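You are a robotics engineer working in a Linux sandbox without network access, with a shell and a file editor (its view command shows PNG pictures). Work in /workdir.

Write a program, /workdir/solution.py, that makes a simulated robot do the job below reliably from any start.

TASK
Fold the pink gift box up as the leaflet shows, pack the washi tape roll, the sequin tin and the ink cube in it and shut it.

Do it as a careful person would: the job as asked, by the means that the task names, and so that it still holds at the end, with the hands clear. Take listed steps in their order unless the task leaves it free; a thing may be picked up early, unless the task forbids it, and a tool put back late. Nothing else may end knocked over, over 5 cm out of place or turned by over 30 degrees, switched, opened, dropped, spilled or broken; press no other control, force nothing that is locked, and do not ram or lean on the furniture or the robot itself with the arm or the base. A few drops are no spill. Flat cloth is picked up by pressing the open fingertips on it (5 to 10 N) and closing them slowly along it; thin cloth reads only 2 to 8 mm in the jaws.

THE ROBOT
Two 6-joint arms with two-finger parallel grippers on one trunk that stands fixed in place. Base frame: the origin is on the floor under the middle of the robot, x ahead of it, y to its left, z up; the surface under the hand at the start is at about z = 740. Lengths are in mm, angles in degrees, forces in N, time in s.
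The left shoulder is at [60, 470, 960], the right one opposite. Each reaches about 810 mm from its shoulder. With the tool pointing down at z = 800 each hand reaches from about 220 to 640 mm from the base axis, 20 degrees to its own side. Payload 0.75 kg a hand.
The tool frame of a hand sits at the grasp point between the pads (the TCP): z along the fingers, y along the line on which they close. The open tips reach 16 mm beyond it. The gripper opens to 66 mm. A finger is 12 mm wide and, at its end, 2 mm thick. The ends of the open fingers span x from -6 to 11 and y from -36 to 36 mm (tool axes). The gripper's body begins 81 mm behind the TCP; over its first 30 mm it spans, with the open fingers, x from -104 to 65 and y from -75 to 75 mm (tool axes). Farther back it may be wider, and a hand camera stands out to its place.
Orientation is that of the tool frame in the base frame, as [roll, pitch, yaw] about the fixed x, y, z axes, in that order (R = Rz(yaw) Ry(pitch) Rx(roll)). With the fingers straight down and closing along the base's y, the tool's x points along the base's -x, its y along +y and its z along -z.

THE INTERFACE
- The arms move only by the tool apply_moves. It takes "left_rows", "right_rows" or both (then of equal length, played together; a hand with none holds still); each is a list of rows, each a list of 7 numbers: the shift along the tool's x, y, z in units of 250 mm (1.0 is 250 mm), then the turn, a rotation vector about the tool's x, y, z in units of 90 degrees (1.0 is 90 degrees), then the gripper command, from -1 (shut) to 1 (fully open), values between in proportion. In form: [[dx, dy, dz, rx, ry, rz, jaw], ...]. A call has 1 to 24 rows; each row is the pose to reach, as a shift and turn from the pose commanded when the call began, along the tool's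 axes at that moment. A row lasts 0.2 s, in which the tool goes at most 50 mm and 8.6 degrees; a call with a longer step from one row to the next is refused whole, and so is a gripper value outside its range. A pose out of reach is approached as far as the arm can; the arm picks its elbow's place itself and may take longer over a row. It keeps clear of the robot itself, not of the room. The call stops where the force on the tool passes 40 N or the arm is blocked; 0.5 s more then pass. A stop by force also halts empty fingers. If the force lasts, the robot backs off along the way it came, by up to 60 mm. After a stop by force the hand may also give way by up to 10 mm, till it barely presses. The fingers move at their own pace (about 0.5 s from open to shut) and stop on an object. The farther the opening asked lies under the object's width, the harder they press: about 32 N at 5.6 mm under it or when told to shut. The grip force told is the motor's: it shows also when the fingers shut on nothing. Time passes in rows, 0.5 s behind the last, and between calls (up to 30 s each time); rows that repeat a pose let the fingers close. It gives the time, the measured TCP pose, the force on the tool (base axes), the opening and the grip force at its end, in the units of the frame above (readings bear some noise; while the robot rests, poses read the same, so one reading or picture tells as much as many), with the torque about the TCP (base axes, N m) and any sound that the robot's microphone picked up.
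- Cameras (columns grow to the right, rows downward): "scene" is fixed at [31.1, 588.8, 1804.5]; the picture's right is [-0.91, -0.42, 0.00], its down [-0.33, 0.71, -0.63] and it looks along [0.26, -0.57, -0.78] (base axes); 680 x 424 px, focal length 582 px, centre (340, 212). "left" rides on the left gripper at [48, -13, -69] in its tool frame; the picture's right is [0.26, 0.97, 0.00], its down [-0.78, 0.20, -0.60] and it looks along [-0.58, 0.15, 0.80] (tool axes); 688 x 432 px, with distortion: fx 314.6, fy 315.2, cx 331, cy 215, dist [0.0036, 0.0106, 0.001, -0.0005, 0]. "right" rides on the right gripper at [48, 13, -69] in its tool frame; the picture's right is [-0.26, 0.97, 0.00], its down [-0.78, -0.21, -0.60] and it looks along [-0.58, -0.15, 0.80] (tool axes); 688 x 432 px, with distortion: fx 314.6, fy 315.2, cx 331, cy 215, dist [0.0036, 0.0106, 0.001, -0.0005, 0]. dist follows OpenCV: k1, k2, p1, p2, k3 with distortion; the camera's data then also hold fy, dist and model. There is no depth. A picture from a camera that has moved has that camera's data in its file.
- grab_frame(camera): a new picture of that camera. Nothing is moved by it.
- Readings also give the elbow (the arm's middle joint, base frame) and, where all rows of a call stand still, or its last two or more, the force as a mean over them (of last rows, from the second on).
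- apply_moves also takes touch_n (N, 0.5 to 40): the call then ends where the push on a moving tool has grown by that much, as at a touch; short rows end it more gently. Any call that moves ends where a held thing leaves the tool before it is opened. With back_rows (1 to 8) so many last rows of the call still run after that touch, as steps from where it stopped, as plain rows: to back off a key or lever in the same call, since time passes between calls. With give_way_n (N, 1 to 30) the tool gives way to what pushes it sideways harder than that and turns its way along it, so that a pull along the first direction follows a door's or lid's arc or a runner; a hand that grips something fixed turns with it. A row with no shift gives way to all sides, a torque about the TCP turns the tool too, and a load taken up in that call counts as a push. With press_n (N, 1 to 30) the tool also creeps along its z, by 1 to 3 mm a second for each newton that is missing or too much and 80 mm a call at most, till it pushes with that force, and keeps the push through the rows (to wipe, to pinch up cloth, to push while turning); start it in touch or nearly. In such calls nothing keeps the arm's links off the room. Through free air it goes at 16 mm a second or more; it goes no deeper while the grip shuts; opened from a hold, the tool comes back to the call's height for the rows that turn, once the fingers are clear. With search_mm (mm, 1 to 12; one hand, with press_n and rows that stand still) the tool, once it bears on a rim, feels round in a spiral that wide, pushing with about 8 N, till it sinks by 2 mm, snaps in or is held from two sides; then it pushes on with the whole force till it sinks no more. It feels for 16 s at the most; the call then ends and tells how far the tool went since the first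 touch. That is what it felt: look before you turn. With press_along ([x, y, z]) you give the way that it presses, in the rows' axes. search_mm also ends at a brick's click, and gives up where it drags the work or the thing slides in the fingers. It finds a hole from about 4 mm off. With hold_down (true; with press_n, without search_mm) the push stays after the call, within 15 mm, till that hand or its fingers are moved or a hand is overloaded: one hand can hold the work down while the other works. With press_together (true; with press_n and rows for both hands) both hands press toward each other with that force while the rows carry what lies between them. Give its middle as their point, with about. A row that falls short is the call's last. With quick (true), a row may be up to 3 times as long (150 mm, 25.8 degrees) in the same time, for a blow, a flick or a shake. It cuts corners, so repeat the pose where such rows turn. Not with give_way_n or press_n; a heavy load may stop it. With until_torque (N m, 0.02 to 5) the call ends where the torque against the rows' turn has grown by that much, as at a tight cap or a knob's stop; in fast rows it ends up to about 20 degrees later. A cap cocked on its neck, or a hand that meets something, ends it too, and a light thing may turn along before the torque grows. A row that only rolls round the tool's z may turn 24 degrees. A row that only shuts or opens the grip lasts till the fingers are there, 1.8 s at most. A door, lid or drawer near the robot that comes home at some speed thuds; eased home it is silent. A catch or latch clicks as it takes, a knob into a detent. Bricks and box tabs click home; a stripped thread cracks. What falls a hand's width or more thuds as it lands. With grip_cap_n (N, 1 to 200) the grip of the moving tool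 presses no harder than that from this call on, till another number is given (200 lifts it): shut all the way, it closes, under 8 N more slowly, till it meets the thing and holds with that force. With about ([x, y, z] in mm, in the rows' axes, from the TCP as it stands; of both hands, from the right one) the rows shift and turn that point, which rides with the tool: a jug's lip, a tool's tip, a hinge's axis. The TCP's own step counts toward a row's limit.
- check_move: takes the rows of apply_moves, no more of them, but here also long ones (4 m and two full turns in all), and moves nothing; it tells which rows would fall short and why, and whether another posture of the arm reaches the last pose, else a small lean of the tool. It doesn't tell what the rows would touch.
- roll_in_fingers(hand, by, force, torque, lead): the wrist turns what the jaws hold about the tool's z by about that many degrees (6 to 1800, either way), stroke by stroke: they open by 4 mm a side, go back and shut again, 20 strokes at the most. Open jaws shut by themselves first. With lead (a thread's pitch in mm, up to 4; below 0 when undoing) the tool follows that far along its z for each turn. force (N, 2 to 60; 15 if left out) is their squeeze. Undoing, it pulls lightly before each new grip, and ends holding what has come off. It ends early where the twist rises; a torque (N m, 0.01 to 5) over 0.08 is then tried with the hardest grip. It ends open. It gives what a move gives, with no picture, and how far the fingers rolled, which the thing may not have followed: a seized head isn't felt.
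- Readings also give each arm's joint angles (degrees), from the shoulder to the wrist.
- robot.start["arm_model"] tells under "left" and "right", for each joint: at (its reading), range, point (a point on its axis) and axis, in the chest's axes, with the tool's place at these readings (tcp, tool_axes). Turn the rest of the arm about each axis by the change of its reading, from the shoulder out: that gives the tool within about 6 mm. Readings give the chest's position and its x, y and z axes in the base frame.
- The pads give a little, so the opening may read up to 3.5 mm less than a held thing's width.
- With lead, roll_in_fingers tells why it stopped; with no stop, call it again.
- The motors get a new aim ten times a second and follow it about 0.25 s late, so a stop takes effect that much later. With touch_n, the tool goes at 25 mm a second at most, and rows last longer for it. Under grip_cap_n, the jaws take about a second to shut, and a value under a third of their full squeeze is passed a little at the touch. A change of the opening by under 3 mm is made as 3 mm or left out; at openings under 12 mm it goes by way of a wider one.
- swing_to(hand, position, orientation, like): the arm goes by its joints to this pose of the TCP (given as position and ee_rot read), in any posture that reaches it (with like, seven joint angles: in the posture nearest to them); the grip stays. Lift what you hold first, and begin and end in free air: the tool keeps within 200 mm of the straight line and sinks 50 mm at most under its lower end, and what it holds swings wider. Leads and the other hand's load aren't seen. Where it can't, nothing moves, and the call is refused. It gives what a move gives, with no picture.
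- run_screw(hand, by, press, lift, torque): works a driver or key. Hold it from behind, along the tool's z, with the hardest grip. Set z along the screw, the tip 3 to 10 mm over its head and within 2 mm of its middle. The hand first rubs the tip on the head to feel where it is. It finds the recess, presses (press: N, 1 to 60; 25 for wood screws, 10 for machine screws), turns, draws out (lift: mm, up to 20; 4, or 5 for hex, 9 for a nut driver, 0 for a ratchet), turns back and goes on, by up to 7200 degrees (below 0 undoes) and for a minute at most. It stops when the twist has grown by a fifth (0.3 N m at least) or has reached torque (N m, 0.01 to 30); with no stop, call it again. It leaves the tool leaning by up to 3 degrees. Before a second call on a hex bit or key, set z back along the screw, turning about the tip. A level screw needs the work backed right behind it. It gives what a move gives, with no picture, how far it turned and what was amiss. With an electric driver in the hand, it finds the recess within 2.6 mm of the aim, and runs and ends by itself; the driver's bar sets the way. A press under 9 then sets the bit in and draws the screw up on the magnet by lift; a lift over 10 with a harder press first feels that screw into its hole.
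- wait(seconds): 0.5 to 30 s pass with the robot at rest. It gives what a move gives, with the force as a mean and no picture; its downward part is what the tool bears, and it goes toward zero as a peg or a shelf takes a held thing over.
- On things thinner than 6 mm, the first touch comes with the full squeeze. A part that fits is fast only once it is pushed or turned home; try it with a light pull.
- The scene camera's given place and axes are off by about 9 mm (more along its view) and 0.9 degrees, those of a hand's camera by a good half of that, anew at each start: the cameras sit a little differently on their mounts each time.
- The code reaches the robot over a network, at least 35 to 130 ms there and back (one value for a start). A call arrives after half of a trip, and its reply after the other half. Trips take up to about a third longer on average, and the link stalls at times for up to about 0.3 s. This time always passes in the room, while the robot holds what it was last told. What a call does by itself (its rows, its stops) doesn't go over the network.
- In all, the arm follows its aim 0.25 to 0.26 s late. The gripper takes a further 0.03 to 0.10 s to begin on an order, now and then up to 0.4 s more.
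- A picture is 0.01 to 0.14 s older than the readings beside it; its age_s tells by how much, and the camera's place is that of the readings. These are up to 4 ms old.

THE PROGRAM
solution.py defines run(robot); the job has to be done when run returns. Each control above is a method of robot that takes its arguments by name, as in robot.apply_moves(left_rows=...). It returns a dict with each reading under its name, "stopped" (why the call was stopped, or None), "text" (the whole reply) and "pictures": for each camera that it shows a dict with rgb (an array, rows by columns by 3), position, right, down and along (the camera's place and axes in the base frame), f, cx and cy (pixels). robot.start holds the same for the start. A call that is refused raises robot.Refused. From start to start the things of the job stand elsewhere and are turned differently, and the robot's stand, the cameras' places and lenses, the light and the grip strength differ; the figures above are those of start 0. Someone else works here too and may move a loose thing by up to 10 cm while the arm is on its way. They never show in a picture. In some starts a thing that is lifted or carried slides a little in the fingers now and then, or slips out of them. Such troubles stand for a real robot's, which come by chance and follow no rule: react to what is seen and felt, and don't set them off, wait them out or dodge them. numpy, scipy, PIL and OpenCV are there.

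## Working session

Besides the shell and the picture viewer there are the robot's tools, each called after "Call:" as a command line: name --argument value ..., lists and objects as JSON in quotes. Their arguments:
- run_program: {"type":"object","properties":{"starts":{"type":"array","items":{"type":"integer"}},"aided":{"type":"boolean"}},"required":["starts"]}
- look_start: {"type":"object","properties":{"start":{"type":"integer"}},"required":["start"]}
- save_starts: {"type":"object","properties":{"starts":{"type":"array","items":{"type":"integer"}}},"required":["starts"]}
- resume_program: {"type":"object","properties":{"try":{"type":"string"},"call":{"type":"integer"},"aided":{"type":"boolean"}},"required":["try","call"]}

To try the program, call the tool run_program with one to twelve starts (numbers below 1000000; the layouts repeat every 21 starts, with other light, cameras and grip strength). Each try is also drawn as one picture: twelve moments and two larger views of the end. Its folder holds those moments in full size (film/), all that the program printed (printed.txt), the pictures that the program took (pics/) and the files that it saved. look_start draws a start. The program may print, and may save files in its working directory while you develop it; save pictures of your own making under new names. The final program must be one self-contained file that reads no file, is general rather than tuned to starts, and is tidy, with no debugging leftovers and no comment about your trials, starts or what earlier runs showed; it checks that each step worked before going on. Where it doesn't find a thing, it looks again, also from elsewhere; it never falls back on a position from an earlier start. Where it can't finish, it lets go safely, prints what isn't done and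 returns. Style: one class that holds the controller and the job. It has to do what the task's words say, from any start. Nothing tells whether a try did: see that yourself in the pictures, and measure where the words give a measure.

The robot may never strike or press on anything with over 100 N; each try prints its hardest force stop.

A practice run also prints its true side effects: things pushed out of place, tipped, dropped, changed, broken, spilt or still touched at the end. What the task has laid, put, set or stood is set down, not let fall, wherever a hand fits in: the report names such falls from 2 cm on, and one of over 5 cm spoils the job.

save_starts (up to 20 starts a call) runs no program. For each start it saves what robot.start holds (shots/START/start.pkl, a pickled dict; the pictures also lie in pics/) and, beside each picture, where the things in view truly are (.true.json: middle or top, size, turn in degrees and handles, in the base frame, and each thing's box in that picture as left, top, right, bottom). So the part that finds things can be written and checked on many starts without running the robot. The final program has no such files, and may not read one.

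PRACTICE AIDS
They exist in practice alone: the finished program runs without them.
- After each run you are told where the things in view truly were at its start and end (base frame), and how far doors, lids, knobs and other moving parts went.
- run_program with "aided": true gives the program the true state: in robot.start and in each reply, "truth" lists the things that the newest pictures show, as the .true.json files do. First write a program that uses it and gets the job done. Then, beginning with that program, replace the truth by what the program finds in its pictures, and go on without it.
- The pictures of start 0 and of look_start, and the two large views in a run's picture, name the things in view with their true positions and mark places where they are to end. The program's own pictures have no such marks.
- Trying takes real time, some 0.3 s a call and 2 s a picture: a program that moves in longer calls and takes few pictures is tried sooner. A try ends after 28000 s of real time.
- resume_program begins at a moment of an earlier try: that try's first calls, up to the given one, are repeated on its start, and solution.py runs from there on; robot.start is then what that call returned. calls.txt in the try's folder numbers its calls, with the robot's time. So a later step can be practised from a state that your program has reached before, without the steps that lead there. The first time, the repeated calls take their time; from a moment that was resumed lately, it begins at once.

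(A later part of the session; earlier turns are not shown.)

Call:
run_program --starts '[172,173,174,175,176,177,178,179,180,181,182,183]'

```text
start 172: the program ran to its end; ended at 1404 s after 700 calls; force stops 0; side effects: none; picture: runs/095_start172/film.png
truly, at the start (base frame, mm): pink gift box middle [366.0, 27.0, 741.0], turned -166.0 degrees; washi tape roll middle [313.0, -355.0, 750.0], turned -76.0 degrees; pink gift box inside top [366.0, 26.0, 743.0], turned -166.0 degrees; sequin tin middle [474.0, -352.0, 750.0], turned -81.0 degrees; ink cube middle [545.0, -274.0, 750.0], turned -59.0 degrees; pink gift box right side middle [265.0, 3.0, 741.0], turned to 0.0 degrees (shut 90.0, open 0.0); pink gift box right back ear middle [287.0, -88.0, 741.0], turned to 0.0 degrees (shut 90.0, open 0.0); pink gift box back wall middle [388.0, -64.0, 741.0], turned to -0.0 degrees (shut 90.0, open 0.0); pink gift box right front ear middle [242.0, 97.0, 741.0], turned to -0.0 degrees (shut 90.0, open 0.0); pink gift box right lid wing middle [318.0, -176.0, 741.0], turned to 0.0 degrees (shut 90.0, open 0.0); pink gift box front wall middle [344.0, 119.0, 741.0], turned to -0.0 degrees (shut 90.0, open 0.0); ball nut middle [329.0, -455.0, 752.0], turned -90.0 degrees; pink gift box lid middle [409.0, -151.0, 741.0], turned to -0.0 degrees (shut 90.0, open 0.0); pink gift box wall top middle [338.0, 144.0, 741.0], turned to -0.0 degrees (shut 90.0, open 0.0); price board middle [409.0, -487.0, 777.0], turned -90.0 degrees; pink gift box left side middle [467.0, 52.0, 741.0], turned to 0.0 degrees (shut 90.0, open 0.0)
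truly, at the end (base frame, mm): pink gift box middle [393.0, 28.0, 741.0], turned 168.0 degrees; pink gift box inside top [393.0, 26.0, 743.0], turned 168.0 degrees; pink gift box wall top middle [407.0, 95.0, 787.0], turned to 85.1 degrees (shut 90.0, open 0.0); ball nut middle [329.0, -455.0, 752.0], turned -90.0 degrees; pink gift box front wall middle [408.0, 98.0, 764.0], turned to 89.4 degrees (shut 90.0, open 0.0); price board middle [409.0, -487.0, 777.0], turned -90.0 degrees; pink gift box inner wall middle [406.0, 91.0, 765.0], turned to 94.0 degrees (shut 90.0, open 0.0); pink gift box lid flap middle [405.0, 87.0, 762.0], turned to 84.2 degrees (shut 90.0, open 0.0); header sign middle [489.0, -487.0, 779.0], turned -90.0 degrees; pink gift box right side middle [314.0, 45.0, 764.0], turned to 91.4 degrees (shut 90.0, open 0.0); ball nut middle [329.0, -519.0, 752.0], turned -90.0 degrees; pink gift box right lid wing middle [318.0, 39.0, 766.0], turned to 94.9 degrees (shut 90.0, open 0.0); pink gift box lid middle [391.0, 21.0, 783.0], turned to 95.4 degrees (shut 90.0, open 0.0); pink gift box back wall middle [378.0, -43.0, 764.0], turned to 87.4 degrees (shut 90.0, open 0.0); stand post middle [574.0, -452.0, 835.0], turned -90.0 degrees; pink gift box right back ear middle [324.0, -27.0, 763.0], turned to 89.5 degrees (shut 90.0, open 0.0)
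truly, parts that move: pink gift box right side turns from 90 (shut) to 0 (open) degrees: 0 at the start, 0 to 156.7 on the way, 91.4 at the end; pink gift box right back ear turns from 90 (shut) to 0 (open) degrees: 0 at the start, -65.9 to 158.7 on the way, 89.5 at the end; pink gift box back wall turns from 90 (shut) to 0 (open) degrees: -0 at the start, -1 to 90.7 on the way, 87.4 at the end; pink gift box right front ear turns from 90 (shut) to 0 (open) degrees: -0 at the start, -59.2 to 160.3 on the way, 89.6 at the end; pink gift box right lid wing turns from 90 (shut) to 0 (open) degrees: 0 at the start, 0 to 161.5 on the way, 94.9 at the end; pink gift box front wall turns from 90 (shut) to 0 (open) degrees: -0 at the start, -1 to 91.3 on the way, 89.4 at the end; pink gift box lid turns from 90 (shut) to 0 (open) degrees: -0 at the start, -0.2 to 95.5 on the way, 95.4 at the end; pink gift box wall top turns from 90 (shut) to 0 (open) degrees: -0 at the start, -0 to 98.1 on the way, 85.1 at the end
The box is folded, packed and shut.

start 173: the program ran to its end; ended at 1472 s after 723 calls; force stops 0; side effects: none; picture: runs/095_start173/film.png
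truly, at the start (base frame, mm): pink gift box middle [474.0, 34.0, 741.0], turned 155.0 degrees; washi tape roll middle [469.0, -280.0, 750.0], turned -101.0 degrees; pink gift box inside top [473.0, 33.0, 743.0], turned 155.0 degrees; sequin tin middle [380.0, -301.0, 750.0], turned -111.0 degrees; ink cube middle [592.0, -332.0, 750.0], turned -100.0 degrees; pink gift box right back ear middle [340.0, -6.0, 741.0], turned to 0.0 degrees (shut 90.0, open 0.0); pink gift box right lid wing middle [309.0, -94.0, 741.0], turned to 0.0 degrees (shut 90.0, open 0.0); pink gift box right side middle [379.0, 79.0, 741.0], turned to 0.0 degrees (shut 90.0, open 0.0); pink gift box lid flap middle [359.0, -208.0, 741.0], turned to 0.0 degrees (shut 90.0, open 0.0); pink gift box back wall middle [433.0, -51.0, 741.0], turned to -0.0 degrees (shut 90.0, open 0.0); pink gift box lid middle [395.0, -132.0, 741.0], turned to 0.0 degrees (shut 90.0, open 0.0); pink gift box left lid wing middle [479.0, -174.0, 741.0], turned to 0.0 degrees (shut 90.0, open 0.0); ball nut middle [379.0, -505.0, 752.0], turned -90.0 degrees; price board middle [459.0, -537.0, 777.0], turned -90.0 degrees; stand post middle [624.0, -502.0, 835.0], turned -90.0 degrees; header sign middle [539.0, -537.0, 779.0], turned -90.0 degrees
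truly, at the end (base frame, mm): pink gift box middle [384.0, 40.0, 741.0], turned 169.0 degrees; pink gift box inside top [383.0, 39.0, 743.0], turned 169.0 degrees; pink gift box wall top middle [396.0, 107.0, 787.0], turned to 84.0 degrees (shut 90.0, open 0.0); pink gift box front wall middle [397.0, 111.0, 764.0], turned to 89.4 degrees (shut 90.0, open 0.0); pink gift box inner wall middle [396.0, 104.0, 765.0], turned to 95.0 degrees (shut 90.0, open 0.0); pink gift box lid flap middle [395.0, 99.0, 763.0], turned to 84.8 degrees (shut 90.0, open 0.0); pink gift box right side middle [304.0, 56.0, 764.0], turned to 91.0 degrees (shut 90.0, open 0.0); ball nut middle [379.0, -505.0, 752.0], turned -90.0 degrees; pink gift box right lid wing middle [308.0, 50.0, 767.0], turned to 94.9 degrees (shut 90.0, open 0.0); pink gift box lid middle [382.0, 33.0, 784.0], turned to 94.8 degrees (shut 90.0, open 0.0); pink gift box back wall middle [370.0, -31.0, 764.0], turned to 87.4 degrees (shut 90.0, open 0.0); price board middle [459.0, -537.0, 777.0], turned -90.0 degrees; pink gift box right back ear middle [316.0, -17.0, 763.0], turned to 89.4 degrees (shut 90.0, open 0.0); ball nut middle [379.0, -569.0, 752.0], turned -90.0 degrees; pink gift box left side middle [463.0, 25.0, 764.0], turned to 91.4 degrees (shut 90.0, open 0.0); header sign middle [539.0, -537.0, 779.0], turned -90.0 degrees
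truly, parts that move: pink gift box right back ear turns from 90 (shut) to 0 (open) degrees: 0 at the start, -68.7 to 157.9 on the way, 89.4 at the end; pink gift box right lid wing turns from 90 (shut) to 0 (open) degrees: 0 at the start, 0 to 161.9 on the way, 94.9 at the end; pink gift box right side turns from 90 (shut) to 0 (open) degrees: 0 at the start, 0 to 157.7 on the way, 91 at the end; pink gift box lid flap turns from 90 (shut) to 0 (open) degrees: 0 at the start, -15.7 to 108 on the way, 84.8 at the end; pink gift box back wall turns from 90 (shut) to 0 (open) degrees: -0 at the start, -0.6 to 90.7 on the way, 87.4 at the end; pink gift box lid turns from 90 (shut) to 0 (open) degrees: 0 at the start, -0.3 to 94.8 on the way, 94.8 at the end; pink gift box left lid wing turns from 90 (shut) to 0 (open) degrees: 0 at the start, 0 to 161.8 on the way, 95.2 at the end; pink gift box left back ear turns from 90 (shut) to 0 (open) degrees: 0 at the start, -71.7 to 159.7 on the way, 89.5 at the end
The box is folded, packed and shut.

start 174: the program ran to its end; ended at 1402 s after 707 calls; force stops 0; side effects: none; picture: runs/095_start174/film.png
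truly, at the start (base frame, mm): pink gift box middle [429.0, 17.0, 741.0], turned 173.0 degrees; washi tape roll middle [342.0, -314.0, 750.0], turned -99.0 degrees; pink gift box inside top [429.0, 15.0, 743.0], turned 173.0 degrees; sequin tin middle [467.0, -339.0, 750.0], turned -68.0 degrees; ink cube middle [536.0, -327.0, 750.0], turned -99.0 degrees; pink gift box right side middle [326.0, 30.0, 741.0], turned to 0.0 degrees (shut 90.0, open 0.0); pink gift box right front ear middle [338.0, 126.0, 741.0], turned to -0.0 degrees (shut 90.0, open 0.0); pink gift box right back ear middle [314.0, -62.0, 741.0], turned to 0.0 degrees (shut 90.0, open 0.0); pink gift box front wall middle [441.0, 111.0, 741.0], turned to -0.0 degrees (shut 90.0, open 0.0); pink gift box back wall middle [417.0, -76.0, 741.0], turned to -0.0 degrees (shut 90.0, open 0.0); pink gift box wall top middle [444.0, 136.0, 741.0], turned to -0.0 degrees (shut 90.0, open 0.0); stand post middle [574.0, -452.0, 835.0], turned -90.0 degrees; pink gift box inner wall middle [448.0, 161.0, 741.0], turned to 0.0 degrees (shut 90.0, open 0.0); header sign middle [489.0, -487.0, 779.0], turned -90.0 degrees; price board middle [409.0, -487.0, 777.0], turned -90.0 degrees; pink gift box left side middle [532.0, 4.0, 741.0], turned to 0.0 degrees (shut 90.0, open 0.0)
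truly, at the end (base frame, mm): pink gift box middle [400.0, 42.0, 741.0], turned 169.0 degrees; pink gift box inside top [400.0, 40.0, 743.0], turned 169.0 degrees; pink gift box wall top middle [413.0, 109.0, 787.0], turned to 84.1 degrees (shut 90.0, open 0.0); ball nut middle [329.0, -455.0, 752.0], turned -90.0 degrees; pink gift box front wall middle [413.0, 112.0, 764.0], turned to 89.4 degrees (shut 90.0, open 0.0); pink gift box inner wall middle [412.0, 105.0, 765.0], turned to 95.0 degrees (shut 90.0, open 0.0); price board middle [409.0, -487.0, 777.0], turned -90.0 degrees; pink gift box lid flap middle [411.0, 101.0, 763.0], turned to 84.6 degrees (shut 90.0, open 0.0); pink gift box right side middle [320.0, 57.0, 764.0], turned to 91.3 degrees (shut 90.0, open 0.0); header sign middle [489.0, -487.0, 779.0], turned -90.0 degrees; pink gift box right lid wing middle [325.0, 51.0, 767.0], turned to 95.8 degrees (shut 90.0, open 0.0); ball nut middle [329.0, -519.0, 752.0], turned -90.0 degrees; stand post middle [574.0, -452.0, 835.0], turned -90.0 degrees; pink gift box lid middle [399.0, 35.0, 784.0], turned to 95.1 degrees (shut 90.0, open 0.0); pink gift box back wall middle [386.0, -30.0, 764.0], turned to 87.4 degrees (shut 90.0, open 0.0); parts holder middle [492.0, -487.0, 752.0], turned -90.0 degrees
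truly, parts that move: pink gift box right side turns from 90 (shut) to 0 (open) degrees: 0 at the start, 0 to 156.6 on the way, 91.3 at the end; pink gift box right front ear turns from 90 (shut) to 0 (open) degrees: -0 at the start, -58.6 to 160.7 on the way, 89.6 at the end; pink gift box right back ear turns from 90 (shut) to 0 (open) degrees: 0 at the start, -65.3 to 162.3 on the way, 89.4 at the end; pink gift box front wall turns from 90 (shut) to 0 (open) degrees: -0 at the start, -3.9 to 90.8 on the way, 89.4 at the end; pink gift box back wall turns from 90 (shut) to 0 (open) degrees: -0 at the start, -0.6 to 90.7 on the way, 87.4 at the end; pink gift box wall top turns from 90 (shut) to 0 (open) degrees: -0 at the start, -1.2 to 97.7 on the way, 84.1 at the end; pink gift box inner wall turns from 90 (shut) to 0 (open) degrees: 0 at the start, 0 to 110.1 on the way, 95 at the end; pink gift box left side turns from 90 (shut) to 0 (open) degrees: 0 at the start, 0 to 155.2 on the way, 90.9 at the end
The box is folded, packed and shut.

start 175: the program ran to its end; ended at 1623 s after 803 calls; force stops 2, the hardest at 40 N; side effects: none; picture: runs/095_start175/film.png
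truly, at the start (base frame, mm): pink gift box middle [470.0, 31.0, 741.0], turned 162.0 degrees; washi tape roll middle [372.0, -304.0, 750.0], turned -100.0 degrees; pink gift box inside top [470.0, 29.0, 743.0], turned 162.0 degrees; sequin tin middle [507.0, -318.0, 750.0], turned -42.0 degrees; ink cube middle [581.0, -301.0, 750.0], turned -112.0 degrees; pink gift box right side middle [371.0, 63.0, 741.0], turned to 0.0 degrees (shut 90.0, open 0.0); pink gift box right back ear middle [342.0, -26.0, 741.0], turned to 0.0 degrees (shut 90.0, open 0.0); pink gift box right front ear middle [402.0, 155.0, 741.0], turned to -0.0 degrees (shut 90.0, open 0.0); pink gift box back wall middle [441.0, -59.0, 741.0], turned to -0.0 degrees (shut 90.0, open 0.0); pink gift box front wall middle [500.0, 120.0, 741.0], turned to -0.0 degrees (shut 90.0, open 0.0); pink gift box right lid wing middle [323.0, -117.0, 741.0], turned to 0.0 degrees (shut 90.0, open 0.0); pink gift box wall top middle [508.0, 145.0, 741.0], turned to -0.0 degrees (shut 90.0, open 0.0); pink gift box inner wall middle [516.0, 169.0, 741.0], turned to 0.0 degrees (shut 90.0, open 0.0); pink gift box lid middle [413.0, -143.0, 741.0], turned to 0.0 degrees (shut 90.0, open 0.0); pink gift box lid flap middle [387.0, -224.0, 741.0], turned to 0.0 degrees (shut 90.0, open 0.0); pink gift box left side middle [569.0, -2.0, 741.0], turned to 0.0 degrees (shut 90.0, open 0.0)
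truly, at the end (base frame, mm): pink gift box middle [396.0, 39.0, 741.0], turned 168.0 degrees; pink gift box inside top [396.0, 37.0, 743.0], turned 168.0 degrees; pink gift box wall top middle [410.0, 106.0, 787.0], turned to 83.0 degrees (shut 90.0, open 0.0); pink gift box front wall middle [411.0, 110.0, 764.0], turned to 89.4 degrees (shut 90.0, open 0.0); pink gift box inner wall middle [409.0, 103.0, 765.0], turned to 96.1 degrees (shut 90.0, open 0.0); pink gift box lid flap middle [408.0, 98.0, 763.0], turned to 84.5 degrees (shut 90.0, open 0.0); ball nut middle [379.0, -505.0, 752.0], turned -90.0 degrees; pink gift box right side middle [316.0, 56.0, 764.0], turned to 89.8 degrees (shut 90.0, open 0.0); pink gift box right lid wing middle [321.0, 50.0, 767.0], turned to 94.8 degrees (shut 90.0, open 0.0); pink gift box lid middle [395.0, 32.0, 784.0], turned to 95.1 degrees (shut 90.0, open 0.0); pink gift box back wall middle [381.0, -32.0, 764.0], turned to 87.4 degrees (shut 90.0, open 0.0); price board middle [459.0, -537.0, 777.0], turned -90.0 degrees; pink gift box right back ear middle [327.0, -17.0, 764.0], turned to 89.4 degrees (shut 90.0, open 0.0); ball nut middle [379.0, -569.0, 752.0], turned -90.0 degrees; pink gift box left side middle [476.0, 23.0, 764.0], turned to 90.7 degrees (shut 90.0, open 0.0); header sign middle [539.0, -537.0, 779.0], turned -90.0 degrees
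truly, parts that move: pink gift box right side turns from 90 (shut) to 0 (open) degrees: 0 at the start, 0 to 158.5 on the way, 89.8 at the end; pink gift box right back ear turns from 90 (shut) to 0 (open) degrees: 0 at the start, -71.4 to 160 on the way, 89.4 at the end; pink gift box right front ear turns from 90 (shut) to 0 (open) degrees: -0 at the start, -67 to 162.3 on the way, 89.6 at the end; pink gift box back wall turns from 90 (shut) to 0 (open) degrees: -0 at the start, -0.9 to 90.7 on the way, 87.4 at the end; pink gift box front wall turns from 90 (shut) to 0 (open) degrees: -0 at the start, -0.3 to 91.1 on the way, 89.4 at the end; pink gift box right lid wing turns from 90 (shut) to 0 (open) degrees: 0 at the start, 0 to 162.2 on the way, 94.8 at the end; pink gift box wall top turns from 90 (shut) to 0 (open) degrees: -0 at the start, -0 to 94 on the way, 83 at the end; pink gift box inner wall turns from 90 (shut) to 0 (open) degrees: 0 at the start, -0.5 to 109.9 on the way, 96.1 at the end
Trying to fold the near front ear in: stopped in row 2 (left hand): the force on the tool passed its limit at 40 N (the readings are from after the stop); the commanded pose is now the measured one.
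Trying to square the near side: stopped in row 3 (left hand): the force on the tool passed its limit at 40 N (the readings are from after the stop); the commanded pose is now the measured one.
Trying to lift the inner wall: the edge slipped from the fingers.
Trying to lift the inner wall: the edge slipped from the fingers.
The box is folded, packed and shut.

start 176: the program ran to its end; ended at 1375 s after 672 calls; force stops 1, the hardest at 40 N; side effects: none; picture: runs/095_start176/film.png
truly, at the start (base frame, mm): pink gift box middle [443.0, 19.0, 741.0], turned -167.0 degrees; washi tape roll middle [314.0, -280.0, 750.0], turned -108.0 degrees; pink gift box inside top [443.0, 18.0, 743.0], turned -167.0 degrees; sequin tin middle [443.0, -335.0, 750.0], turned -52.0 degrees; ink cube middle [506.0, -331.0, 750.0], turned -88.0 degrees; pink gift box right side middle [341.0, -4.0, 741.0], turned to 0.0 degrees (shut 90.0, open 0.0); pink gift box right back ear middle [363.0, -96.0, 741.0], turned to 0.0 degrees (shut 90.0, open 0.0); price board middle [409.0, -487.0, 777.0], turned -90.0 degrees; pink gift box right front ear middle [319.0, 90.0, 741.0], turned to -0.0 degrees (shut 90.0, open 0.0); ball nut middle [329.0, -455.0, 752.0], turned -90.0 degrees; header sign middle [489.0, -487.0, 779.0], turned -90.0 degrees; stand post middle [574.0, -452.0, 835.0], turned -90.0 degrees; pink gift box back wall middle [464.0, -73.0, 741.0], turned to -0.0 degrees (shut 90.0, open 0.0); ball nut middle [329.0, -519.0, 752.0], turned -90.0 degrees; pink gift box front wall middle [421.0, 111.0, 741.0], turned to -0.0 degrees (shut 90.0, open 0.0); pink gift box right lid wing middle [393.0, -183.0, 741.0], turned to 0.0 degrees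 (shut 90.0, open 0.0)
truly, at the end (base frame, mm): pink gift box middle [385.0, 29.0, 741.0], turned 168.0 degrees; pink gift box inside top [385.0, 28.0, 743.0], turned 168.0 degrees; pink gift box wall top middle [400.0, 96.0, 787.0], turned to 88.9 degrees (shut 90.0, open 0.0); ball nut middle [329.0, -455.0, 752.0], turned -90.0 degrees; pink gift box front wall middle [401.0, 99.0, 764.0], turned to 89.4 degrees (shut 90.0, open 0.0); price board middle [409.0, -487.0, 777.0], turned -90.0 degrees; pink gift box lid flap middle [398.0, 88.0, 762.0], turned to 84.2 degrees (shut 90.0, open 0.0); header sign middle [489.0, -487.0, 779.0], turned -90.0 degrees; pink gift box right side middle [306.0, 46.0, 764.0], turned to 91.3 degrees (shut 90.0, open 0.0); ball nut middle [329.0, -519.0, 752.0], turned -90.0 degrees; pink gift box right lid wing middle [311.0, 40.0, 766.0], turned to 95.4 degrees (shut 90.0, open 0.0); pink gift box back wall middle [370.0, -42.0, 764.0], turned to 87.4 degrees (shut 90.0, open 0.0); stand post middle [574.0, -452.0, 835.0], turned -90.0 degrees; pink gift box lid middle [384.0, 22.0, 783.0], turned to 95.4 degrees (shut 90.0, open 0.0); pink gift box right back ear middle [316.0, -26.0, 763.0], turned to 89.5 degrees (shut 90.0, open 0.0); parts holder middle [492.0, -487.0, 752.0], turned -90.0 degrees
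truly, parts that move: pink gift box right side turns from 90 (shut) to 0 (open) degrees: 0 at the start, 0 to 158.6 on the way, 91.3 at the end; pink gift box right back ear turns from 90 (shut) to 0 (open) degrees: 0 at the start, -71.7 to 160.1 on the way, 89.5 at the end; pink gift box right front ear turns from 90 (shut) to 0 (open) degrees: -0 at the start, -66 to 160.1 on the way, 89.6 at the end; pink gift box back wall turns from 90 (shut) to 0 (open) degrees: -0 at the start, -0.8 to 90.7 on the way, 87.4 at the end; pink gift box front wall turns from 90 (shut) to 0 (open) degrees: -0 at the start, -1.3 to 90.8 on the way, 89.4 at the end; pink gift box right lid wing turns from 90 (shut) to 0 (open) degrees: 0 at the start, 0 to 161.9 on the way, 95.4 at the end; pink gift box lid flap turns from 90 (shut) to 0 (open) degrees: 0 at the start, -12.3 to 107.2 on the way, 84.2 at the end; pink gift box wall top turns from 90 (shut) to 0 (open) degrees: -0 at the start, -0 to 98 on the way, 88.9 at the end
Trying to move the box to lift the near side: stopped in row 3 (right hand): the force on the tool passed its limit at 40 N (the readings are from after the stop); the commanded pose is now the measured one.
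Trying to lift the far side: the box has moved.
Trying to lift the far side: the edge slipped from the fingers.
The box is folded, packed and shut.

start 177: the program ran to its end; ended at 1477 s after 743 calls; force stops 0; side effects: none; picture: runs/095_start177/film.png
truly, at the start (base frame, mm): pink gift box middle [429.0, 49.0, 741.0], turned -168.0 degrees; washi tape roll middle [365.0, -335.0, 750.0], turned -63.0 degrees; pink gift box inside top [430.0, 48.0, 743.0], turned -168.0 degrees; sequin tin middle [471.0, -330.0, 750.0], turned -90.0 degrees; ink cube middle [547.0, -297.0, 750.0], turned -112.0 degrees; pink gift box right side middle [327.0, 28.0, 741.0], turned to 0.0 degrees (shut 90.0, open 0.0); pink gift box right front ear middle [308.0, 123.0, 741.0], turned to -0.0 degrees (shut 90.0, open 0.0); pink gift box right back ear middle [347.0, -63.0, 741.0], turned to 0.0 degrees (shut 90.0, open 0.0); pink gift box front wall middle [410.0, 142.0, 741.0], turned to -0.0 degrees (shut 90.0, open 0.0); pink gift box back wall middle [448.0, -43.0, 741.0], turned to -0.0 degrees (shut 90.0, open 0.0); pink gift box wall top middle [405.0, 167.0, 741.0], turned to -0.0 degrees (shut 90.0, open 0.0); pink gift box inner wall middle [399.0, 192.0, 741.0], turned to 0.0 degrees (shut 90.0, open 0.0); stand post middle [574.0, -452.0, 835.0], turned -90.0 degrees; pink gift box lid flap middle [484.0, -213.0, 741.0], turned to 0.0 degrees (shut 90.0, open 0.0); price board middle [409.0, -487.0, 777.0], turned -90.0 degrees; pink gift box left side middle [531.0, 71.0, 741.0], turned to 0.0 degrees (shut 90.0, open 0.0)
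truly, at the end (base frame, mm): pink gift box middle [391.0, 27.0, 741.0], turned 166.0 degrees; pink gift box inside top [390.0, 25.0, 743.0], turned 166.0 degrees; pink gift box wall top middle [407.0, 93.0, 787.0], turned to 87.6 degrees (shut 90.0, open 0.0); ball nut middle [329.0, -455.0, 752.0], turned -90.0 degrees; price board middle [409.0, -487.0, 777.0], turned -90.0 degrees; pink gift box front wall middle [408.0, 96.0, 764.0], turned to 89.4 degrees (shut 90.0, open 0.0); pink gift box inner wall middle [406.0, 89.0, 765.0], turned to 91.5 degrees (shut 90.0, open 0.0); pink gift box lid flap middle [405.0, 85.0, 762.0], turned to 84.3 degrees (shut 90.0, open 0.0); header sign middle [489.0, -487.0, 779.0], turned -90.0 degrees; pink gift box right side middle [312.0, 46.0, 764.0], turned to 91.4 degrees (shut 90.0, open 0.0); ball nut middle [329.0, -519.0, 752.0], turned -90.0 degrees; pink gift box right lid wing middle [317.0, 40.0, 766.0], turned to 96.1 degrees (shut 90.0, open 0.0); pink gift box back wall middle [373.0, -44.0, 764.0], turned to 87.5 degrees (shut 90.0, open 0.0); stand post middle [574.0, -452.0, 835.0], turned -90.0 degrees; pink gift box lid middle [389.0, 20.0, 783.0], turned to 95.3 degrees (shut 90.0, open 0.0); parts holder middle [492.0, -487.0, 752.0], turned -90.0 degrees
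truly, parts that move: pink gift box right side turns from 90 (shut) to 0 (open) degrees: 0 at the start, 0 to 156.5 on the way, 91.4 at the end; pink gift box right front ear turns from 90 (shut) to 0 (open) degrees: -0 at the start, -58 to 158.6 on the way, 89.6 at the end; pink gift box right back ear turns from 90 (shut) to 0 (open) degrees: 0 at the start, -65.2 to 161.3 on the way, 91.1 at the end; pink gift box front wall turns from 90 (shut) to 0 (open) degrees: -0 at the start, -1.3 to 90.8 on the way, 89.4 at the end; pink gift box back wall turns from 90 (shut) to 0 (open) degrees: -0 at the start, -0.8 to 90.7 on the way, 87.5 at the end; pink gift box wall top turns from 90 (shut) to 0 (open) degrees: -0 at the start, -0.1 to 98.5 on the way, 87.6 at the end; pink gift box inner wall turns from 90 (shut) to 0 (open) degrees: 0 at the start, 0 to 109.2 on the way, 91.5 at the end; pink gift box lid flap turns from 90 (shut) to 0 (open) degrees: 0 at the start, -11.8 to 105.4 on the way, 84.3 at the end
Trying to lift the near side: the edge slipped from the fingers.
Trying to lift the near side: the edge slipped from the fingers.
Trying to lift the near side: the edge slipped from the fingers.
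The box is folded, packed and shut.

start 178: the program ran to its end; ended at 1388 s after 702 calls; force stops 0; side effects: none; picture: runs/095_start178/film.png
truly, at the start (base frame, mm): pink gift box middle [421.0, 36.0, 741.0], turned -169.0 degrees; washi tape roll middle [388.0, -304.0, 750.0], turned -110.0 degrees; pink gift box inside top [421.0, 34.0, 743.0], turned -169.0 degrees; sequin tin middle [517.0, -320.0, 750.0], turned -84.0 degrees; ink cube middle [588.0, -326.0, 750.0], turned -109.0 degrees; ball nut middle [379.0, -405.0, 752.0], turned -90.0 degrees; price board middle [459.0, -437.0, 777.0], turned -90.0 degrees; pink gift box right lid wing middle [365.0, -165.0, 741.0], turned to 0.0 degrees (shut 90.0, open 0.0); pink gift box lid flap middle [473.0, -226.0, 741.0], turned to 0.0 degrees (shut 90.0, open 0.0); ball nut middle [379.0, -469.0, 752.0], turned -90.0 degrees; pink gift box right side middle [319.0, 16.0, 741.0], turned to 0.0 degrees (shut 90.0, open 0.0); header sign middle [539.0, -437.0, 779.0], turned -90.0 degrees; pink gift box right front ear middle [300.0, 111.0, 741.0], turned to -0.0 degrees (shut 90.0, open 0.0); pink gift box lid middle [457.0, -144.0, 741.0], turned to -0.0 degrees (shut 90.0, open 0.0); pink gift box right back ear middle [337.0, -76.0, 741.0], turned to 0.0 degrees (shut 90.0, open 0.0); stand post middle [624.0, -402.0, 835.0], turned -90.0 degrees
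truly, at the end (base frame, mm): pink gift box middle [392.0, 36.0, 741.0], turned 168.0 degrees; pink gift box inside top [391.0, 35.0, 743.0], turned 168.0 degrees; ball nut middle [379.0, -405.0, 752.0], turned -90.0 degrees; pink gift box wall top middle [406.0, 103.0, 787.0], turned to 85.3 degrees (shut 90.0, open 0.0); price board middle [459.0, -437.0, 777.0], turned -90.0 degrees; pink gift box front wall middle [406.0, 107.0, 764.0], turned to 89.4 degrees (shut 90.0, open 0.0); ball nut middle [379.0, -469.0, 752.0], turned -90.0 degrees; pink gift box inner wall middle [405.0, 100.0, 765.0], turned to 93.7 degrees (shut 90.0, open 0.0); pink gift box lid flap middle [404.0, 95.0, 763.0], turned to 84.6 degrees (shut 90.0, open 0.0); pink gift box right side middle [312.0, 53.0, 764.0], turned to 91.2 degrees (shut 90.0, open 0.0); header sign middle [539.0, -437.0, 779.0], turned -90.0 degrees; pink gift box right lid wing middle [317.0, 47.0, 767.0], turned to 95.8 degrees (shut 90.0, open 0.0); pink gift box back wall middle [377.0, -35.0, 764.0], turned to 87.4 degrees (shut 90.0, open 0.0); pink gift box lid middle [390.0, 29.0, 784.0], turned to 95.0 degrees (shut 90.0, open 0.0); pink gift box right back ear middle [324.0, -20.0, 763.0], turned to 89.4 degrees (shut 90.0, open 0.0); parts holder middle [542.0, -437.0, 752.0], turned -90.0 degrees
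truly, parts that move: pink gift box right lid wing turns from 90 (shut) to 0 (open) degrees: 0 at the start, -2 to 162.8 on the way, 95.8 at the end; pink gift box lid flap turns from 90 (shut) to 0 (open) degrees: 0 at the start, -11.2 to 107.3 on the way, 84.6 at the end; pink gift box right side turns from 90 (shut) to 0 (open) degrees: 0 at the start, 0 to 155.7 on the way, 91.2 at the end; pink gift box right front ear turns from 90 (shut) to 0 (open) degrees: -0 at the start, -58 to 163 on the way, 89.6 at the end; pink gift box lid turns from 90 (shut) to 0 (open) degrees: -0 at the start, -0.2 to 95 on the way, 95 at the end; pink gift box right back ear turns from 90 (shut) to 0 (open) degrees: 0 at the start, -62.4 to 159.3 on the way, 89.4 at the end; pink gift box front wall turns from 90 (shut) to 0 (open) degrees: -0 at the start, -1.2 to 91.4 on the way, 89.4 at the end; pink gift box wall top turns from 90 (shut) to 0 (open) degrees: -0 at the start, -0.3 to 97.6 on the way, 85.3 at the end
The box is folded, packed and shut.

start 179: the program ran to its end; ended at 1426 s after 690 calls; force stops 1, the hardest at 40 N; side effects: none; picture: runs/095_start179/film.png
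truly, at the start (base frame, mm): pink gift box middle [479.0, 24.0, 741.0], turned 177.0 degrees; washi tape roll middle [385.0, -322.0, 750.0], turned -61.0 degrees; pink gift box inside top [479.0, 23.0, 743.0], turned 177.0 degrees; sequin tin middle [479.0, -322.0, 750.0], turned -64.0 degrees; ink cube middle [561.0, -334.0, 750.0], turned -99.0 degrees; price board middle [409.0, -487.0, 777.0], turned -90.0 degrees; pink gift box lid flap middle [465.0, -243.0, 741.0], turned to 0.0 degrees (shut 90.0, open 0.0); header sign middle [489.0, -487.0, 779.0], turned -90.0 degrees; ball nut middle [329.0, -455.0, 752.0], turned -90.0 degrees; stand post middle [574.0, -452.0, 835.0], turned -90.0 degrees; parts holder middle [492.0, -487.0, 752.0], turned -90.0 degrees; pink gift box right lid wing middle [376.0, -157.0, 741.0], turned to 0.0 degrees (shut 90.0, open 0.0); ball nut middle [329.0, -519.0, 752.0], turned -90.0 degrees; pink gift box lid middle [470.0, -159.0, 741.0], turned to 0.0 degrees (shut 90.0, open 0.0); stand post middle [574.0, -522.0, 835.0], turned -90.0 degrees; pink gift box left lid wing middle [563.0, -166.0, 741.0], turned to 0.0 degrees (shut 90.0, open 0.0)
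truly, at the end (base frame, mm): pink gift box middle [401.0, 28.0, 741.0], turned 168.0 degrees; pink gift box inside top [400.0, 26.0, 743.0], turned 168.0 degrees; ball nut middle [329.0, -455.0, 752.0], turned -90.0 degrees; pink gift box wall top middle [415.0, 95.0, 787.0], turned to 85.9 degrees (shut 90.0, open 0.0); price board middle [409.0, -487.0, 777.0], turned -90.0 degrees; pink gift box front wall middle [416.0, 98.0, 764.0], turned to 89.4 degrees (shut 90.0, open 0.0); pink gift box inner wall middle [414.0, 91.0, 765.0], turned to 93.1 degrees (shut 90.0, open 0.0); pink gift box lid flap middle [413.0, 86.0, 762.0], turned to 84.2 degrees (shut 90.0, open 0.0); header sign middle [489.0, -487.0, 779.0], turned -90.0 degrees; ball nut middle [329.0, -519.0, 752.0], turned -90.0 degrees; pink gift box right side middle [321.0, 44.0, 764.0], turned to 91.4 degrees (shut 90.0, open 0.0); pink gift box right lid wing middle [326.0, 38.0, 766.0], turned to 95.4 degrees (shut 90.0, open 0.0); stand post middle [574.0, -452.0, 835.0], turned -90.0 degrees; pink gift box back wall middle [385.0, -43.0, 764.0], turned to 87.4 degrees (shut 90.0, open 0.0); pink gift box lid middle [399.0, 21.0, 783.0], turned to 95.4 degrees (shut 90.0, open 0.0); pink gift box right back ear middle [332.0, -28.0, 763.0], turned to 89.5 degrees (shut 90.0, open 0.0)
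truly, parts that move: pink gift box lid flap turns from 90 (shut) to 0 (open) degrees: 0 at the start, -12 to 106.9 on the way, 84.2 at the end; pink gift box right lid wing turns from 90 (shut) to 0 (open) degrees: 0 at the start, 0 to 162.3 on the way, 95.4 at the end; pink gift box lid turns from 90 (shut) to 0 (open) degrees: 0 at the start, -0.3 to 95.4 on the way, 95.4 at the end; pink gift box left lid wing turns from 90 (shut) to 0 (open) degrees: 0 at the start, -0.1 to 166.2 on the way, 97.9 at the end; pink gift box right back ear turns from 90 (shut) to 0 (open) degrees: 0 at the start, -67.6 to 161.7 on the way, 89.5 at the end; pink gift box right side turns from 90 (shut) to 0 (open) degrees: 0 at the start, 0 to 157.3 on the way, 91.4 at the end; pink gift box right front ear turns from 90 (shut) to 0 (open) degrees: -0 at the start, -59.3 to 159.7 on the way, 89.6 at the end; pink gift box front wall turns from 90 (shut) to 0 (open) degrees: -0 at the start, -0.9 to 90.8 on the way, 89.4 at the end
Trying to fold the near back ear in: stopped in row 3 (left hand): the force on the tool passed its limit at 40 N (the readings are from after the stop); the commanded pose is now the measured one.
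Trying to pack the sequin tin: the sequin tin has moved.
The box is folded, packed and shut.

start 180: the program ran to its end; ended at 1400 s after 690 calls; force stops 0; side effects: none; picture: runs/095_start180/film.png
truly, at the start (base frame, mm): pink gift box middle [430.0, 27.0, 741.0], turned -179.0 degrees; washi tape roll middle [292.0, -289.0, 750.0], turned -80.0 degrees; pink gift box inside top [430.0, 25.0, 743.0], turned -179.0 degrees; sequin tin middle [466.0, -363.0, 750.0], turned -86.0 degrees; ink cube middle [534.0, -363.0, 750.0], turned -116.0 degrees; pink gift box right side middle [326.0, 25.0, 741.0], turned to 0.0 degrees (shut 90.0, open 0.0); pink gift box lid flap middle [435.0, -241.0, 741.0], turned to 0.0 degrees (shut 90.0, open 0.0); pink gift box right back ear middle [328.0, -68.0, 741.0], turned to 0.0 degrees (shut 90.0, open 0.0); pink gift box right front ear middle [324.0, 122.0, 741.0], turned to -0.0 degrees (shut 90.0, open 0.0); pink gift box right lid wing middle [339.0, -161.0, 741.0], turned to 0.0 degrees (shut 90.0, open 0.0); price board middle [409.0, -487.0, 777.0], turned -90.0 degrees; pink gift box lid middle [433.0, -156.0, 741.0], turned to 0.0 degrees (shut 90.0, open 0.0); ball nut middle [329.0, -455.0, 752.0], turned -90.0 degrees; pink gift box back wall middle [431.0, -67.0, 741.0], turned to -0.0 degrees (shut 90.0, open 0.0); stand post middle [574.0, -452.0, 835.0], turned -90.0 degrees; header sign middle [489.0, -487.0, 779.0], turned -90.0 degrees
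truly, at the end (base frame, mm): pink gift box middle [392.0, 29.0, 741.0], turned 167.0 degrees; pink gift box inside top [392.0, 27.0, 743.0], turned 167.0 degrees; ball nut middle [329.0, -455.0, 752.0], turned -90.0 degrees; pink gift box wall top middle [407.0, 96.0, 787.0], turned to 85.9 degrees (shut 90.0, open 0.0); price board middle [409.0, -487.0, 777.0], turned -90.0 degrees; pink gift box front wall middle [408.0, 99.0, 764.0], turned to 89.4 degrees (shut 90.0, open 0.0); pink gift box inner wall middle [406.0, 92.0, 765.0], turned to 93.2 degrees (shut 90.0, open 0.0); pink gift box lid flap middle [405.0, 88.0, 762.0], turned to 84.2 degrees (shut 90.0, open 0.0); header sign middle [489.0, -487.0, 779.0], turned -90.0 degrees; ball nut middle [329.0, -519.0, 752.0], turned -90.0 degrees; pink gift box right side middle [313.0, 46.0, 764.0], turned to 91.2 degrees (shut 90.0, open 0.0); pink gift box right lid wing middle [317.0, 40.0, 766.0], turned to 96.0 degrees (shut 90.0, open 0.0); pink gift box back wall middle [376.0, -42.0, 764.0], turned to 87.4 degrees (shut 90.0, open 0.0); stand post middle [574.0, -452.0, 835.0], turned -90.0 degrees; pink gift box lid middle [390.0, 22.0, 783.0], turned to 95.4 degrees (shut 90.0, open 0.0); pink gift box right back ear middle [323.0, -26.0, 763.0], turned to 89.4 degrees (shut 90.0, open 0.0)
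truly, parts that move: pink gift box right side turns from 90 (shut) to 0 (open) degrees: 0 at the start, 0 to 157.2 on the way, 91.2 at the end; pink gift box lid flap turns from 90 (shut) to 0 (open) degrees: 0 at the start, -12.1 to 107.4 on the way, 84.2 at the end; pink gift box right back ear turns from 90 (shut) to 0 (open) degrees: 0 at the start, -66.9 to 159.6 on the way, 89.4 at the end; pink gift box right front ear turns from 90 (shut) to 0 (open) degrees: -0 at the start, -59.2 to 159.6 on the way, 89.6 at the end; pink gift box right lid wing turns from 90 (shut) to 0 (open) degrees: 0 at the start, -1.2 to 163 on the way, 96 at the end; pink gift box lid turns from 90 (shut) to 0 (open) degrees: 0 at the start, -0.3 to 95.4 on the way, 95.4 at the end; pink gift box back wall turns from 90 (shut) to 0 (open) degrees: -0 at the start, -0.6 to 90.7 on the way, 87.4 at the end; pink gift box front wall turns from 90 (shut) to 0 (open) degrees: -0 at the start, -0.9 to 90.9 on the way, 89.4 at the end
Trying to lift the near side: the edge slipped from the fingers.
The box is folded, packed and shut.

start 181: the program ran to its end; ended at 1534 s after 729 calls; force stops 0; side effects: none; picture: runs/095_start181/film.png
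truly, at the start (base frame, mm): pink gift box middle [448.0, 29.0, 741.0], turned 174.0 degrees; washi tape roll middle [319.0, -336.0, 750.0], turned -54.0 degrees; pink gift box inside top [448.0, 27.0, 743.0], turned 174.0 degrees; sequin tin middle [412.0, -323.0, 750.0], turned -83.0 degrees; ink cube middle [514.0, -377.0, 750.0], turned -109.0 degrees; pink gift box right back ear middle [335.0, -54.0, 741.0], turned to 0.0 degrees (shut 90.0, open 0.0); pink gift box right side middle [344.0, 39.0, 741.0], turned to 0.0 degrees (shut 90.0, open 0.0); pink gift box right lid wing middle [335.0, -147.0, 741.0], turned to 0.0 degrees (shut 90.0, open 0.0); pink gift box right front ear middle [354.0, 135.0, 741.0], turned to -0.0 degrees (shut 90.0, open 0.0); pink gift box back wall middle [438.0, -65.0, 741.0], turned to -0.0 degrees (shut 90.0, open 0.0); pink gift box lid middle [429.0, -154.0, 741.0], turned to 0.0 degrees (shut 90.0, open 0.0); pink gift box front wall middle [458.0, 122.0, 741.0], turned to -0.0 degrees (shut 90.0, open 0.0); ball nut middle [329.0, -455.0, 752.0], turned -90.0 degrees; pink gift box wall top middle [460.0, 148.0, 741.0], turned to -0.0 degrees (shut 90.0, open 0.0); price board middle [409.0, -487.0, 777.0], turned -90.0 degrees; pink gift box inner wall middle [463.0, 173.0, 741.0], turned to 0.0 degrees (shut 90.0, open 0.0)
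truly, at the end (base frame, mm): pink gift box middle [387.0, 38.0, 741.0], turned 169.0 degrees; pink gift box inside top [386.0, 37.0, 743.0], turned 169.0 degrees; pink gift box wall top middle [400.0, 106.0, 787.0], turned to 82.1 degrees (shut 90.0, open 0.0); ball nut middle [329.0, -455.0, 752.0], turned -90.0 degrees; pink gift box front wall middle [400.0, 109.0, 764.0], turned to 89.4 degrees (shut 90.0, open 0.0); pink gift box inner wall middle [399.0, 102.0, 765.0], turned to 96.9 degrees (shut 90.0, open 0.0); price board middle [409.0, -487.0, 777.0], turned -90.0 degrees; pink gift box lid flap middle [398.0, 97.0, 762.0], turned to 84.2 degrees (shut 90.0, open 0.0); pink gift box right side middle [307.0, 54.0, 764.0], turned to 91.1 degrees (shut 90.0, open 0.0); pink gift box right lid wing middle [311.0, 48.0, 766.0], turned to 94.4 degrees (shut 90.0, open 0.0); header sign middle [489.0, -487.0, 779.0], turned -90.0 degrees; ball nut middle [329.0, -519.0, 752.0], turned -90.0 degrees; pink gift box lid middle [385.0, 32.0, 783.0], turned to 95.4 degrees (shut 90.0, open 0.0); stand post middle [574.0, -452.0, 835.0], turned -90.0 degrees; pink gift box back wall middle [373.0, -33.0, 764.0], turned to 87.4 degrees (shut 90.0, open 0.0); parts holder middle [492.0, -487.0, 752.0], turned -90.0 degrees
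truly, parts that move: pink gift box right back ear turns from 90 (shut) to 0 (open) degrees: 0 at the start, -66 to 163 on the way, 89.5 at the end; pink gift box right side turns from 90 (shut) to 0 (open) degrees: 0 at the start, 0 to 156.8 on the way, 91.1 at the end; pink gift box right lid wing turns from 90 (shut) to 0 (open) degrees: 0 at the start, 0 to 160.8 on the way, 94.4 at the end; pink gift box right front ear turns from 90 (shut) to 0 (open) degrees: -0 at the start, -58.6 to 159.5 on the way, 89.6 at the end; pink gift box back wall turns from 90 (shut) to 0 (open) degrees: -0 at the start, -0.8 to 90.7 on the way, 87.4 at the end; pink gift box lid turns from 90 (shut) to 0 (open) degrees: 0 at the start, -0.2 to 95.4 on the way, 95.4 at the end; pink gift box front wall turns from 90 (shut) to 0 (open) degrees: -0 at the start, -0.6 to 91.1 on the way, 89.4 at the end; pink gift box wall top turns from 90 (shut) to 0 (open) degrees: -0 at the start, -1.5 to 97.5 on the way, 82.1 at the end
The box is folded, packed and shut.

start 182: the program ran to its end; ended at 1297 s after 624 calls; force stops 0; side effects: none; picture: runs/095_start182/film.png
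truly, at the start (base frame, mm): pink gift box middle [447.0, 39.0, 741.0], turned 175.0 degrees; washi tape roll middle [357.0, -304.0, 750.0], turned -119.0 degrees; pink gift box inside top [446.0, 37.0, 743.0], turned 175.0 degrees; sequin tin middle [533.0, -312.0, 750.0], turned -74.0 degrees; ink cube middle [664.0, -264.0, 750.0], turned -110.0 degrees; pink gift box lid flap middle [425.0, -228.0, 741.0], turned to 0.0 degrees (shut 90.0, open 0.0); price board middle [459.0, -437.0, 777.0], turned -90.0 degrees; ball nut middle [379.0, -405.0, 752.0], turned -90.0 degrees; pink gift box lid middle [432.0, -144.0, 741.0], turned to 0.0 degrees (shut 90.0, open 0.0); pink gift box right side middle [343.0, 47.0, 741.0], turned to 0.0 degrees (shut 90.0, open 0.0); header sign middle [539.0, -437.0, 779.0], turned -90.0 degrees; pink gift box right lid wing middle [338.0, -139.0, 741.0], turned to 0.0 degrees (shut 90.0, open 0.0); pink gift box right front ear middle [351.0, 144.0, 741.0], turned to -0.0 degrees (shut 90.0, open 0.0); stand post middle [624.0, -402.0, 835.0], turned -90.0 degrees; ball nut middle [379.0, -469.0, 752.0], turned -90.0 degrees; pink gift box left lid wing middle [525.0, -154.0, 741.0], turned to 0.0 degrees (shut 90.0, open 0.0)
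truly, at the end (base frame, mm): pink gift box middle [388.0, 33.0, 741.0], turned 168.0 degrees; pink gift box inside top [387.0, 31.0, 743.0], turned 168.0 degrees; ball nut middle [379.0, -405.0, 752.0], turned -90.0 degrees; pink gift box wall top middle [402.0, 100.0, 787.0], turned to 83.6 degrees (shut 90.0, open 0.0); price board middle [459.0, -438.0, 777.0], turned -90.0 degrees; pink gift box front wall middle [402.0, 103.0, 764.0], turned to 89.4 degrees (shut 90.0, open 0.0); ball nut middle [379.0, -469.0, 752.0], turned -90.0 degrees; pink gift box inner wall middle [401.0, 96.0, 765.0], turned to 95.4 degrees (shut 90.0, open 0.0); pink gift box lid flap middle [400.0, 92.0, 763.0], turned to 84.7 degrees (shut 90.0, open 0.0); pink gift box right side middle [308.0, 49.0, 764.0], turned to 91.4 degrees (shut 90.0, open 0.0); header sign middle [539.0, -438.0, 779.0], turned -90.0 degrees; pink gift box right lid wing middle [313.0, 43.0, 767.0], turned to 95.1 degrees (shut 90.0, open 0.0); pink gift box lid middle [386.0, 26.0, 784.0], turned to 94.9 degrees (shut 90.0, open 0.0); pink gift box back wall middle [373.0, -38.0, 764.0], turned to 87.4 degrees (shut 90.0, open 0.0); pink gift box right back ear middle [319.0, -23.0, 763.0], turned to 89.5 degrees (shut 90.0, open 0.0); parts holder middle [542.0, -438.0, 752.0], turned -90.0 degrees
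truly, parts that move: pink gift box lid flap turns from 90 (shut) to 0 (open) degrees: 0 at the start, -11.5 to 107.7 on the way, 84.7 at the end; pink gift box lid turns from 90 (shut) to 0 (open) degrees: 0 at the start, -0.1 to 94.9 on the way, 94.9 at the end; pink gift box right side turns from 90 (shut) to 0 (open) degrees: 0 at the start, 0 to 158.4 on the way, 91.4 at the end; pink gift box right lid wing turns from 90 (shut) to 0 (open) degrees: 0 at the start, -1.1 to 162 on the way, 95.1 at the end; pink gift box right front ear turns from 90 (shut) to 0 (open) degrees: -0 at the start, -64.9 to 161.4 on the way, 89.6 at the end; pink gift box left lid wing turns from 90 (shut) to 0 (open) degrees: 0 at the start, -0.3 to 163.9 on the way, 96 at the end; pink gift box front wall turns from 90 (shut) to 0 (open) degrees: -0 at the start, -1.2 to 90.8 on the way, 89.4 at the end; pink gift box right back ear turns from 90 (shut) to 0 (open) degrees: 0 at the start, -71 to 157.2 on the way, 89.5 at the end
The box is folded, packed and shut.

start 183: the program ran to its end; ended at 1326 s after 657 calls; force stops 0; side effects: none; picture: runs/095_start183/film.png
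truly, at the start (base frame, mm): pink gift box middle [462.0, 56.0, 741.0], turned -180.0 degrees; washi tape roll middle [394.0, -350.0, 750.0], turned -88.0 degrees; pink gift box inside top [462.0, 54.0, 743.0], turned -180.0 degrees; sequin tin middle [530.0, -359.0, 750.0], turned -53.0 degrees; ink cube middle [456.0, -278.0, 750.0], turned -109.0 degrees; price board middle [459.0, -487.0, 777.0], turned -90.0 degrees; header sign middle [539.0, -487.0, 779.0], turned -90.0 degrees; stand post middle [624.0, -452.0, 835.0], turned -90.0 degrees; ball nut middle [379.0, -519.0, 752.0], turned -90.0 degrees; parts holder middle [542.0, -487.0, 752.0], turned -90.0 degrees; stand post middle [624.0, -522.0, 835.0], turned -90.0 degrees; pink gift box lid flap middle [462.0, -212.0, 741.0], turned to 0.0 degrees (shut 90.0, open 0.0); pink gift box right back ear middle [358.0, -38.0, 741.0], turned to 0.0 degrees (shut 90.0, open 0.0); pink gift box right side middle [358.0, 55.0, 741.0], turned to 0.0 degrees (shut 90.0, open 0.0); charm peg middle [443.0, -646.0, 758.0], turned -90.0 degrees; pink gift box right lid wing middle [368.0, -131.0, 741.0], turned to 0.0 degrees (shut 90.0, open 0.0)
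truly, at the end (base frame, mm): pink gift box middle [385.0, 38.0, 741.0], turned 169.0 degrees; pink gift box inside top [384.0, 36.0, 743.0], turned 169.0 degrees; pink gift box wall top middle [398.0, 105.0, 787.0], turned to 83.8 degrees (shut 90.0, open 0.0); ball nut middle [379.0, -455.0, 752.0], turned -90.0 degrees; pink gift box front wall middle [398.0, 108.0, 764.0], turned to 89.4 degrees (shut 90.0, open 0.0); pink gift box inner wall middle [397.0, 101.0, 765.0], turned to 95.2 degrees (shut 90.0, open 0.0); pink gift box lid flap middle [396.0, 97.0, 762.0], turned to 84.2 degrees (shut 90.0, open 0.0); price board middle [459.0, -487.0, 777.0], turned -90.0 degrees; pink gift box right side middle [305.0, 53.0, 764.0], turned to 91.4 degrees (shut 90.0, open 0.0); pink gift box right lid wing middle [310.0, 47.0, 766.0], turned to 95.2 degrees (shut 90.0, open 0.0); ball nut middle [379.0, -519.0, 752.0], turned -90.0 degrees; pink gift box lid middle [383.0, 31.0, 783.0], turned to 95.4 degrees (shut 90.0, open 0.0); pink gift box back wall middle [371.0, -34.0, 764.0], turned to 87.4 degrees (shut 90.0, open 0.0); pink gift box right back ear middle [317.0, -19.0, 763.0], turned to 89.5 degrees (shut 90.0, open 0.0); header sign middle [539.0, -487.0, 779.0], turned -90.0 degrees; parts holder middle [542.0, -487.0, 752.0], turned -90.0 degrees
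truly, parts that move: pink gift box lid flap turns from 90 (shut) to 0 (open) degrees: 0 at the start, -12.7 to 107.9 on the way, 84.2 at the end; pink gift box right back ear turns from 90 (shut) to 0 (open) degrees: 0 at the start, -67.1 to 159.1 on the way, 89.5 at the end; pink gift box right side turns from 90 (shut) to 0 (open) degrees: 0 at the start, 0 to 157.1 on the way, 91.4 at the end; pink gift box right lid wing turns from 90 (shut) to 0 (open) degrees: 0 at the start, 0 to 161.9 on the way, 95.2 at the end; pink gift box lid turns from 90 (shut) to 0 (open) degrees: 0 at the start, -0.7 to 95.4 on the way, 95.4 at the end; pink gift box right front ear turns from 90 (shut) to 0 (open) degrees: -0 at the start, -58.8 to 161 on the way, 89.6 at the end; pink gift box back wall turns from 90 (shut) to 0 (open) degrees: -0 at the start, -0.8 to 90.7 on the way, 87.4 at the end; pink gift box left lid wing turns from 90 (shut) to 0 (open) degrees: 0 at the start, 0 to 164.4 on the way, 96.8 at the end
The box is folded, packed and shut.
```

```bash
cd /workdir; ls runs/095_start172 runs/095_start172/film; ls runs/095_start172/pics | tail -30; cat sheet.py
```

```text
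runs/095_start172:
calls.txt
film
film.png
pics
printed.txt
solution.py

runs/095_start172/film:
00_0s.png
01_39s.png
02_94s.png
03_139s.png
04_224s.png
05_318s.png
06_498s.png
07_687s.png
08_856s.png
09_1003s.png
10_1235s.png
11_1404s.png
637_left.json
637_left.png
640_right.json
640_right.png
642_right.json
642_right.png
663_right.json
663_right.png
665_right.json
665_right.png
667_left.json
667_left.png
670_right.json
670_right.png
672_right.json
672_right.png
695_right.json
695_right.png
697_right.json
697_right.png
699_left.json
699_left.png
742_right.json
742_right.png
745_left.json
745_left.png
757_left.json
757_left.png
759_right.json
759_right.png
import sys,glob
from PIL import Image,ImageDraw
def sheet(fs,cols=2,scale=1,rot=False,out='/workdir/v/a.png',crop=None):
    ims=[]
    for f in fs:
        m=Image.open(f).convert('RGB') if isinstance(f,str) else Image.fromarray(f)
        if crop: m=m.crop(crop)
        if rot: m=m.rotate(180)
        m=m.resize((int(m.width*scale),int(m.height*scale)),Image.LANCZOS)
        if isinstance(f,str): ImageDraw.Draw(m).text((3,3),f.split('/')[-1],fill=(0,255,0))
        ims.append(m)
    w=max(m.width for m in ims);h=max(m.height for m in ims)
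    W=Image.new('RGB',(w*cols,h*((len(ims)+cols-1)//cols)))
    for i,m in enumerate(ims): W.paste(m,((i%cols)*w,(i//cols)*h))
    W.save(out)
if __name__=='__main__':
    sheet(sys.argv[3:],int(sys.argv[1]),float(sys.argv[2]))
```

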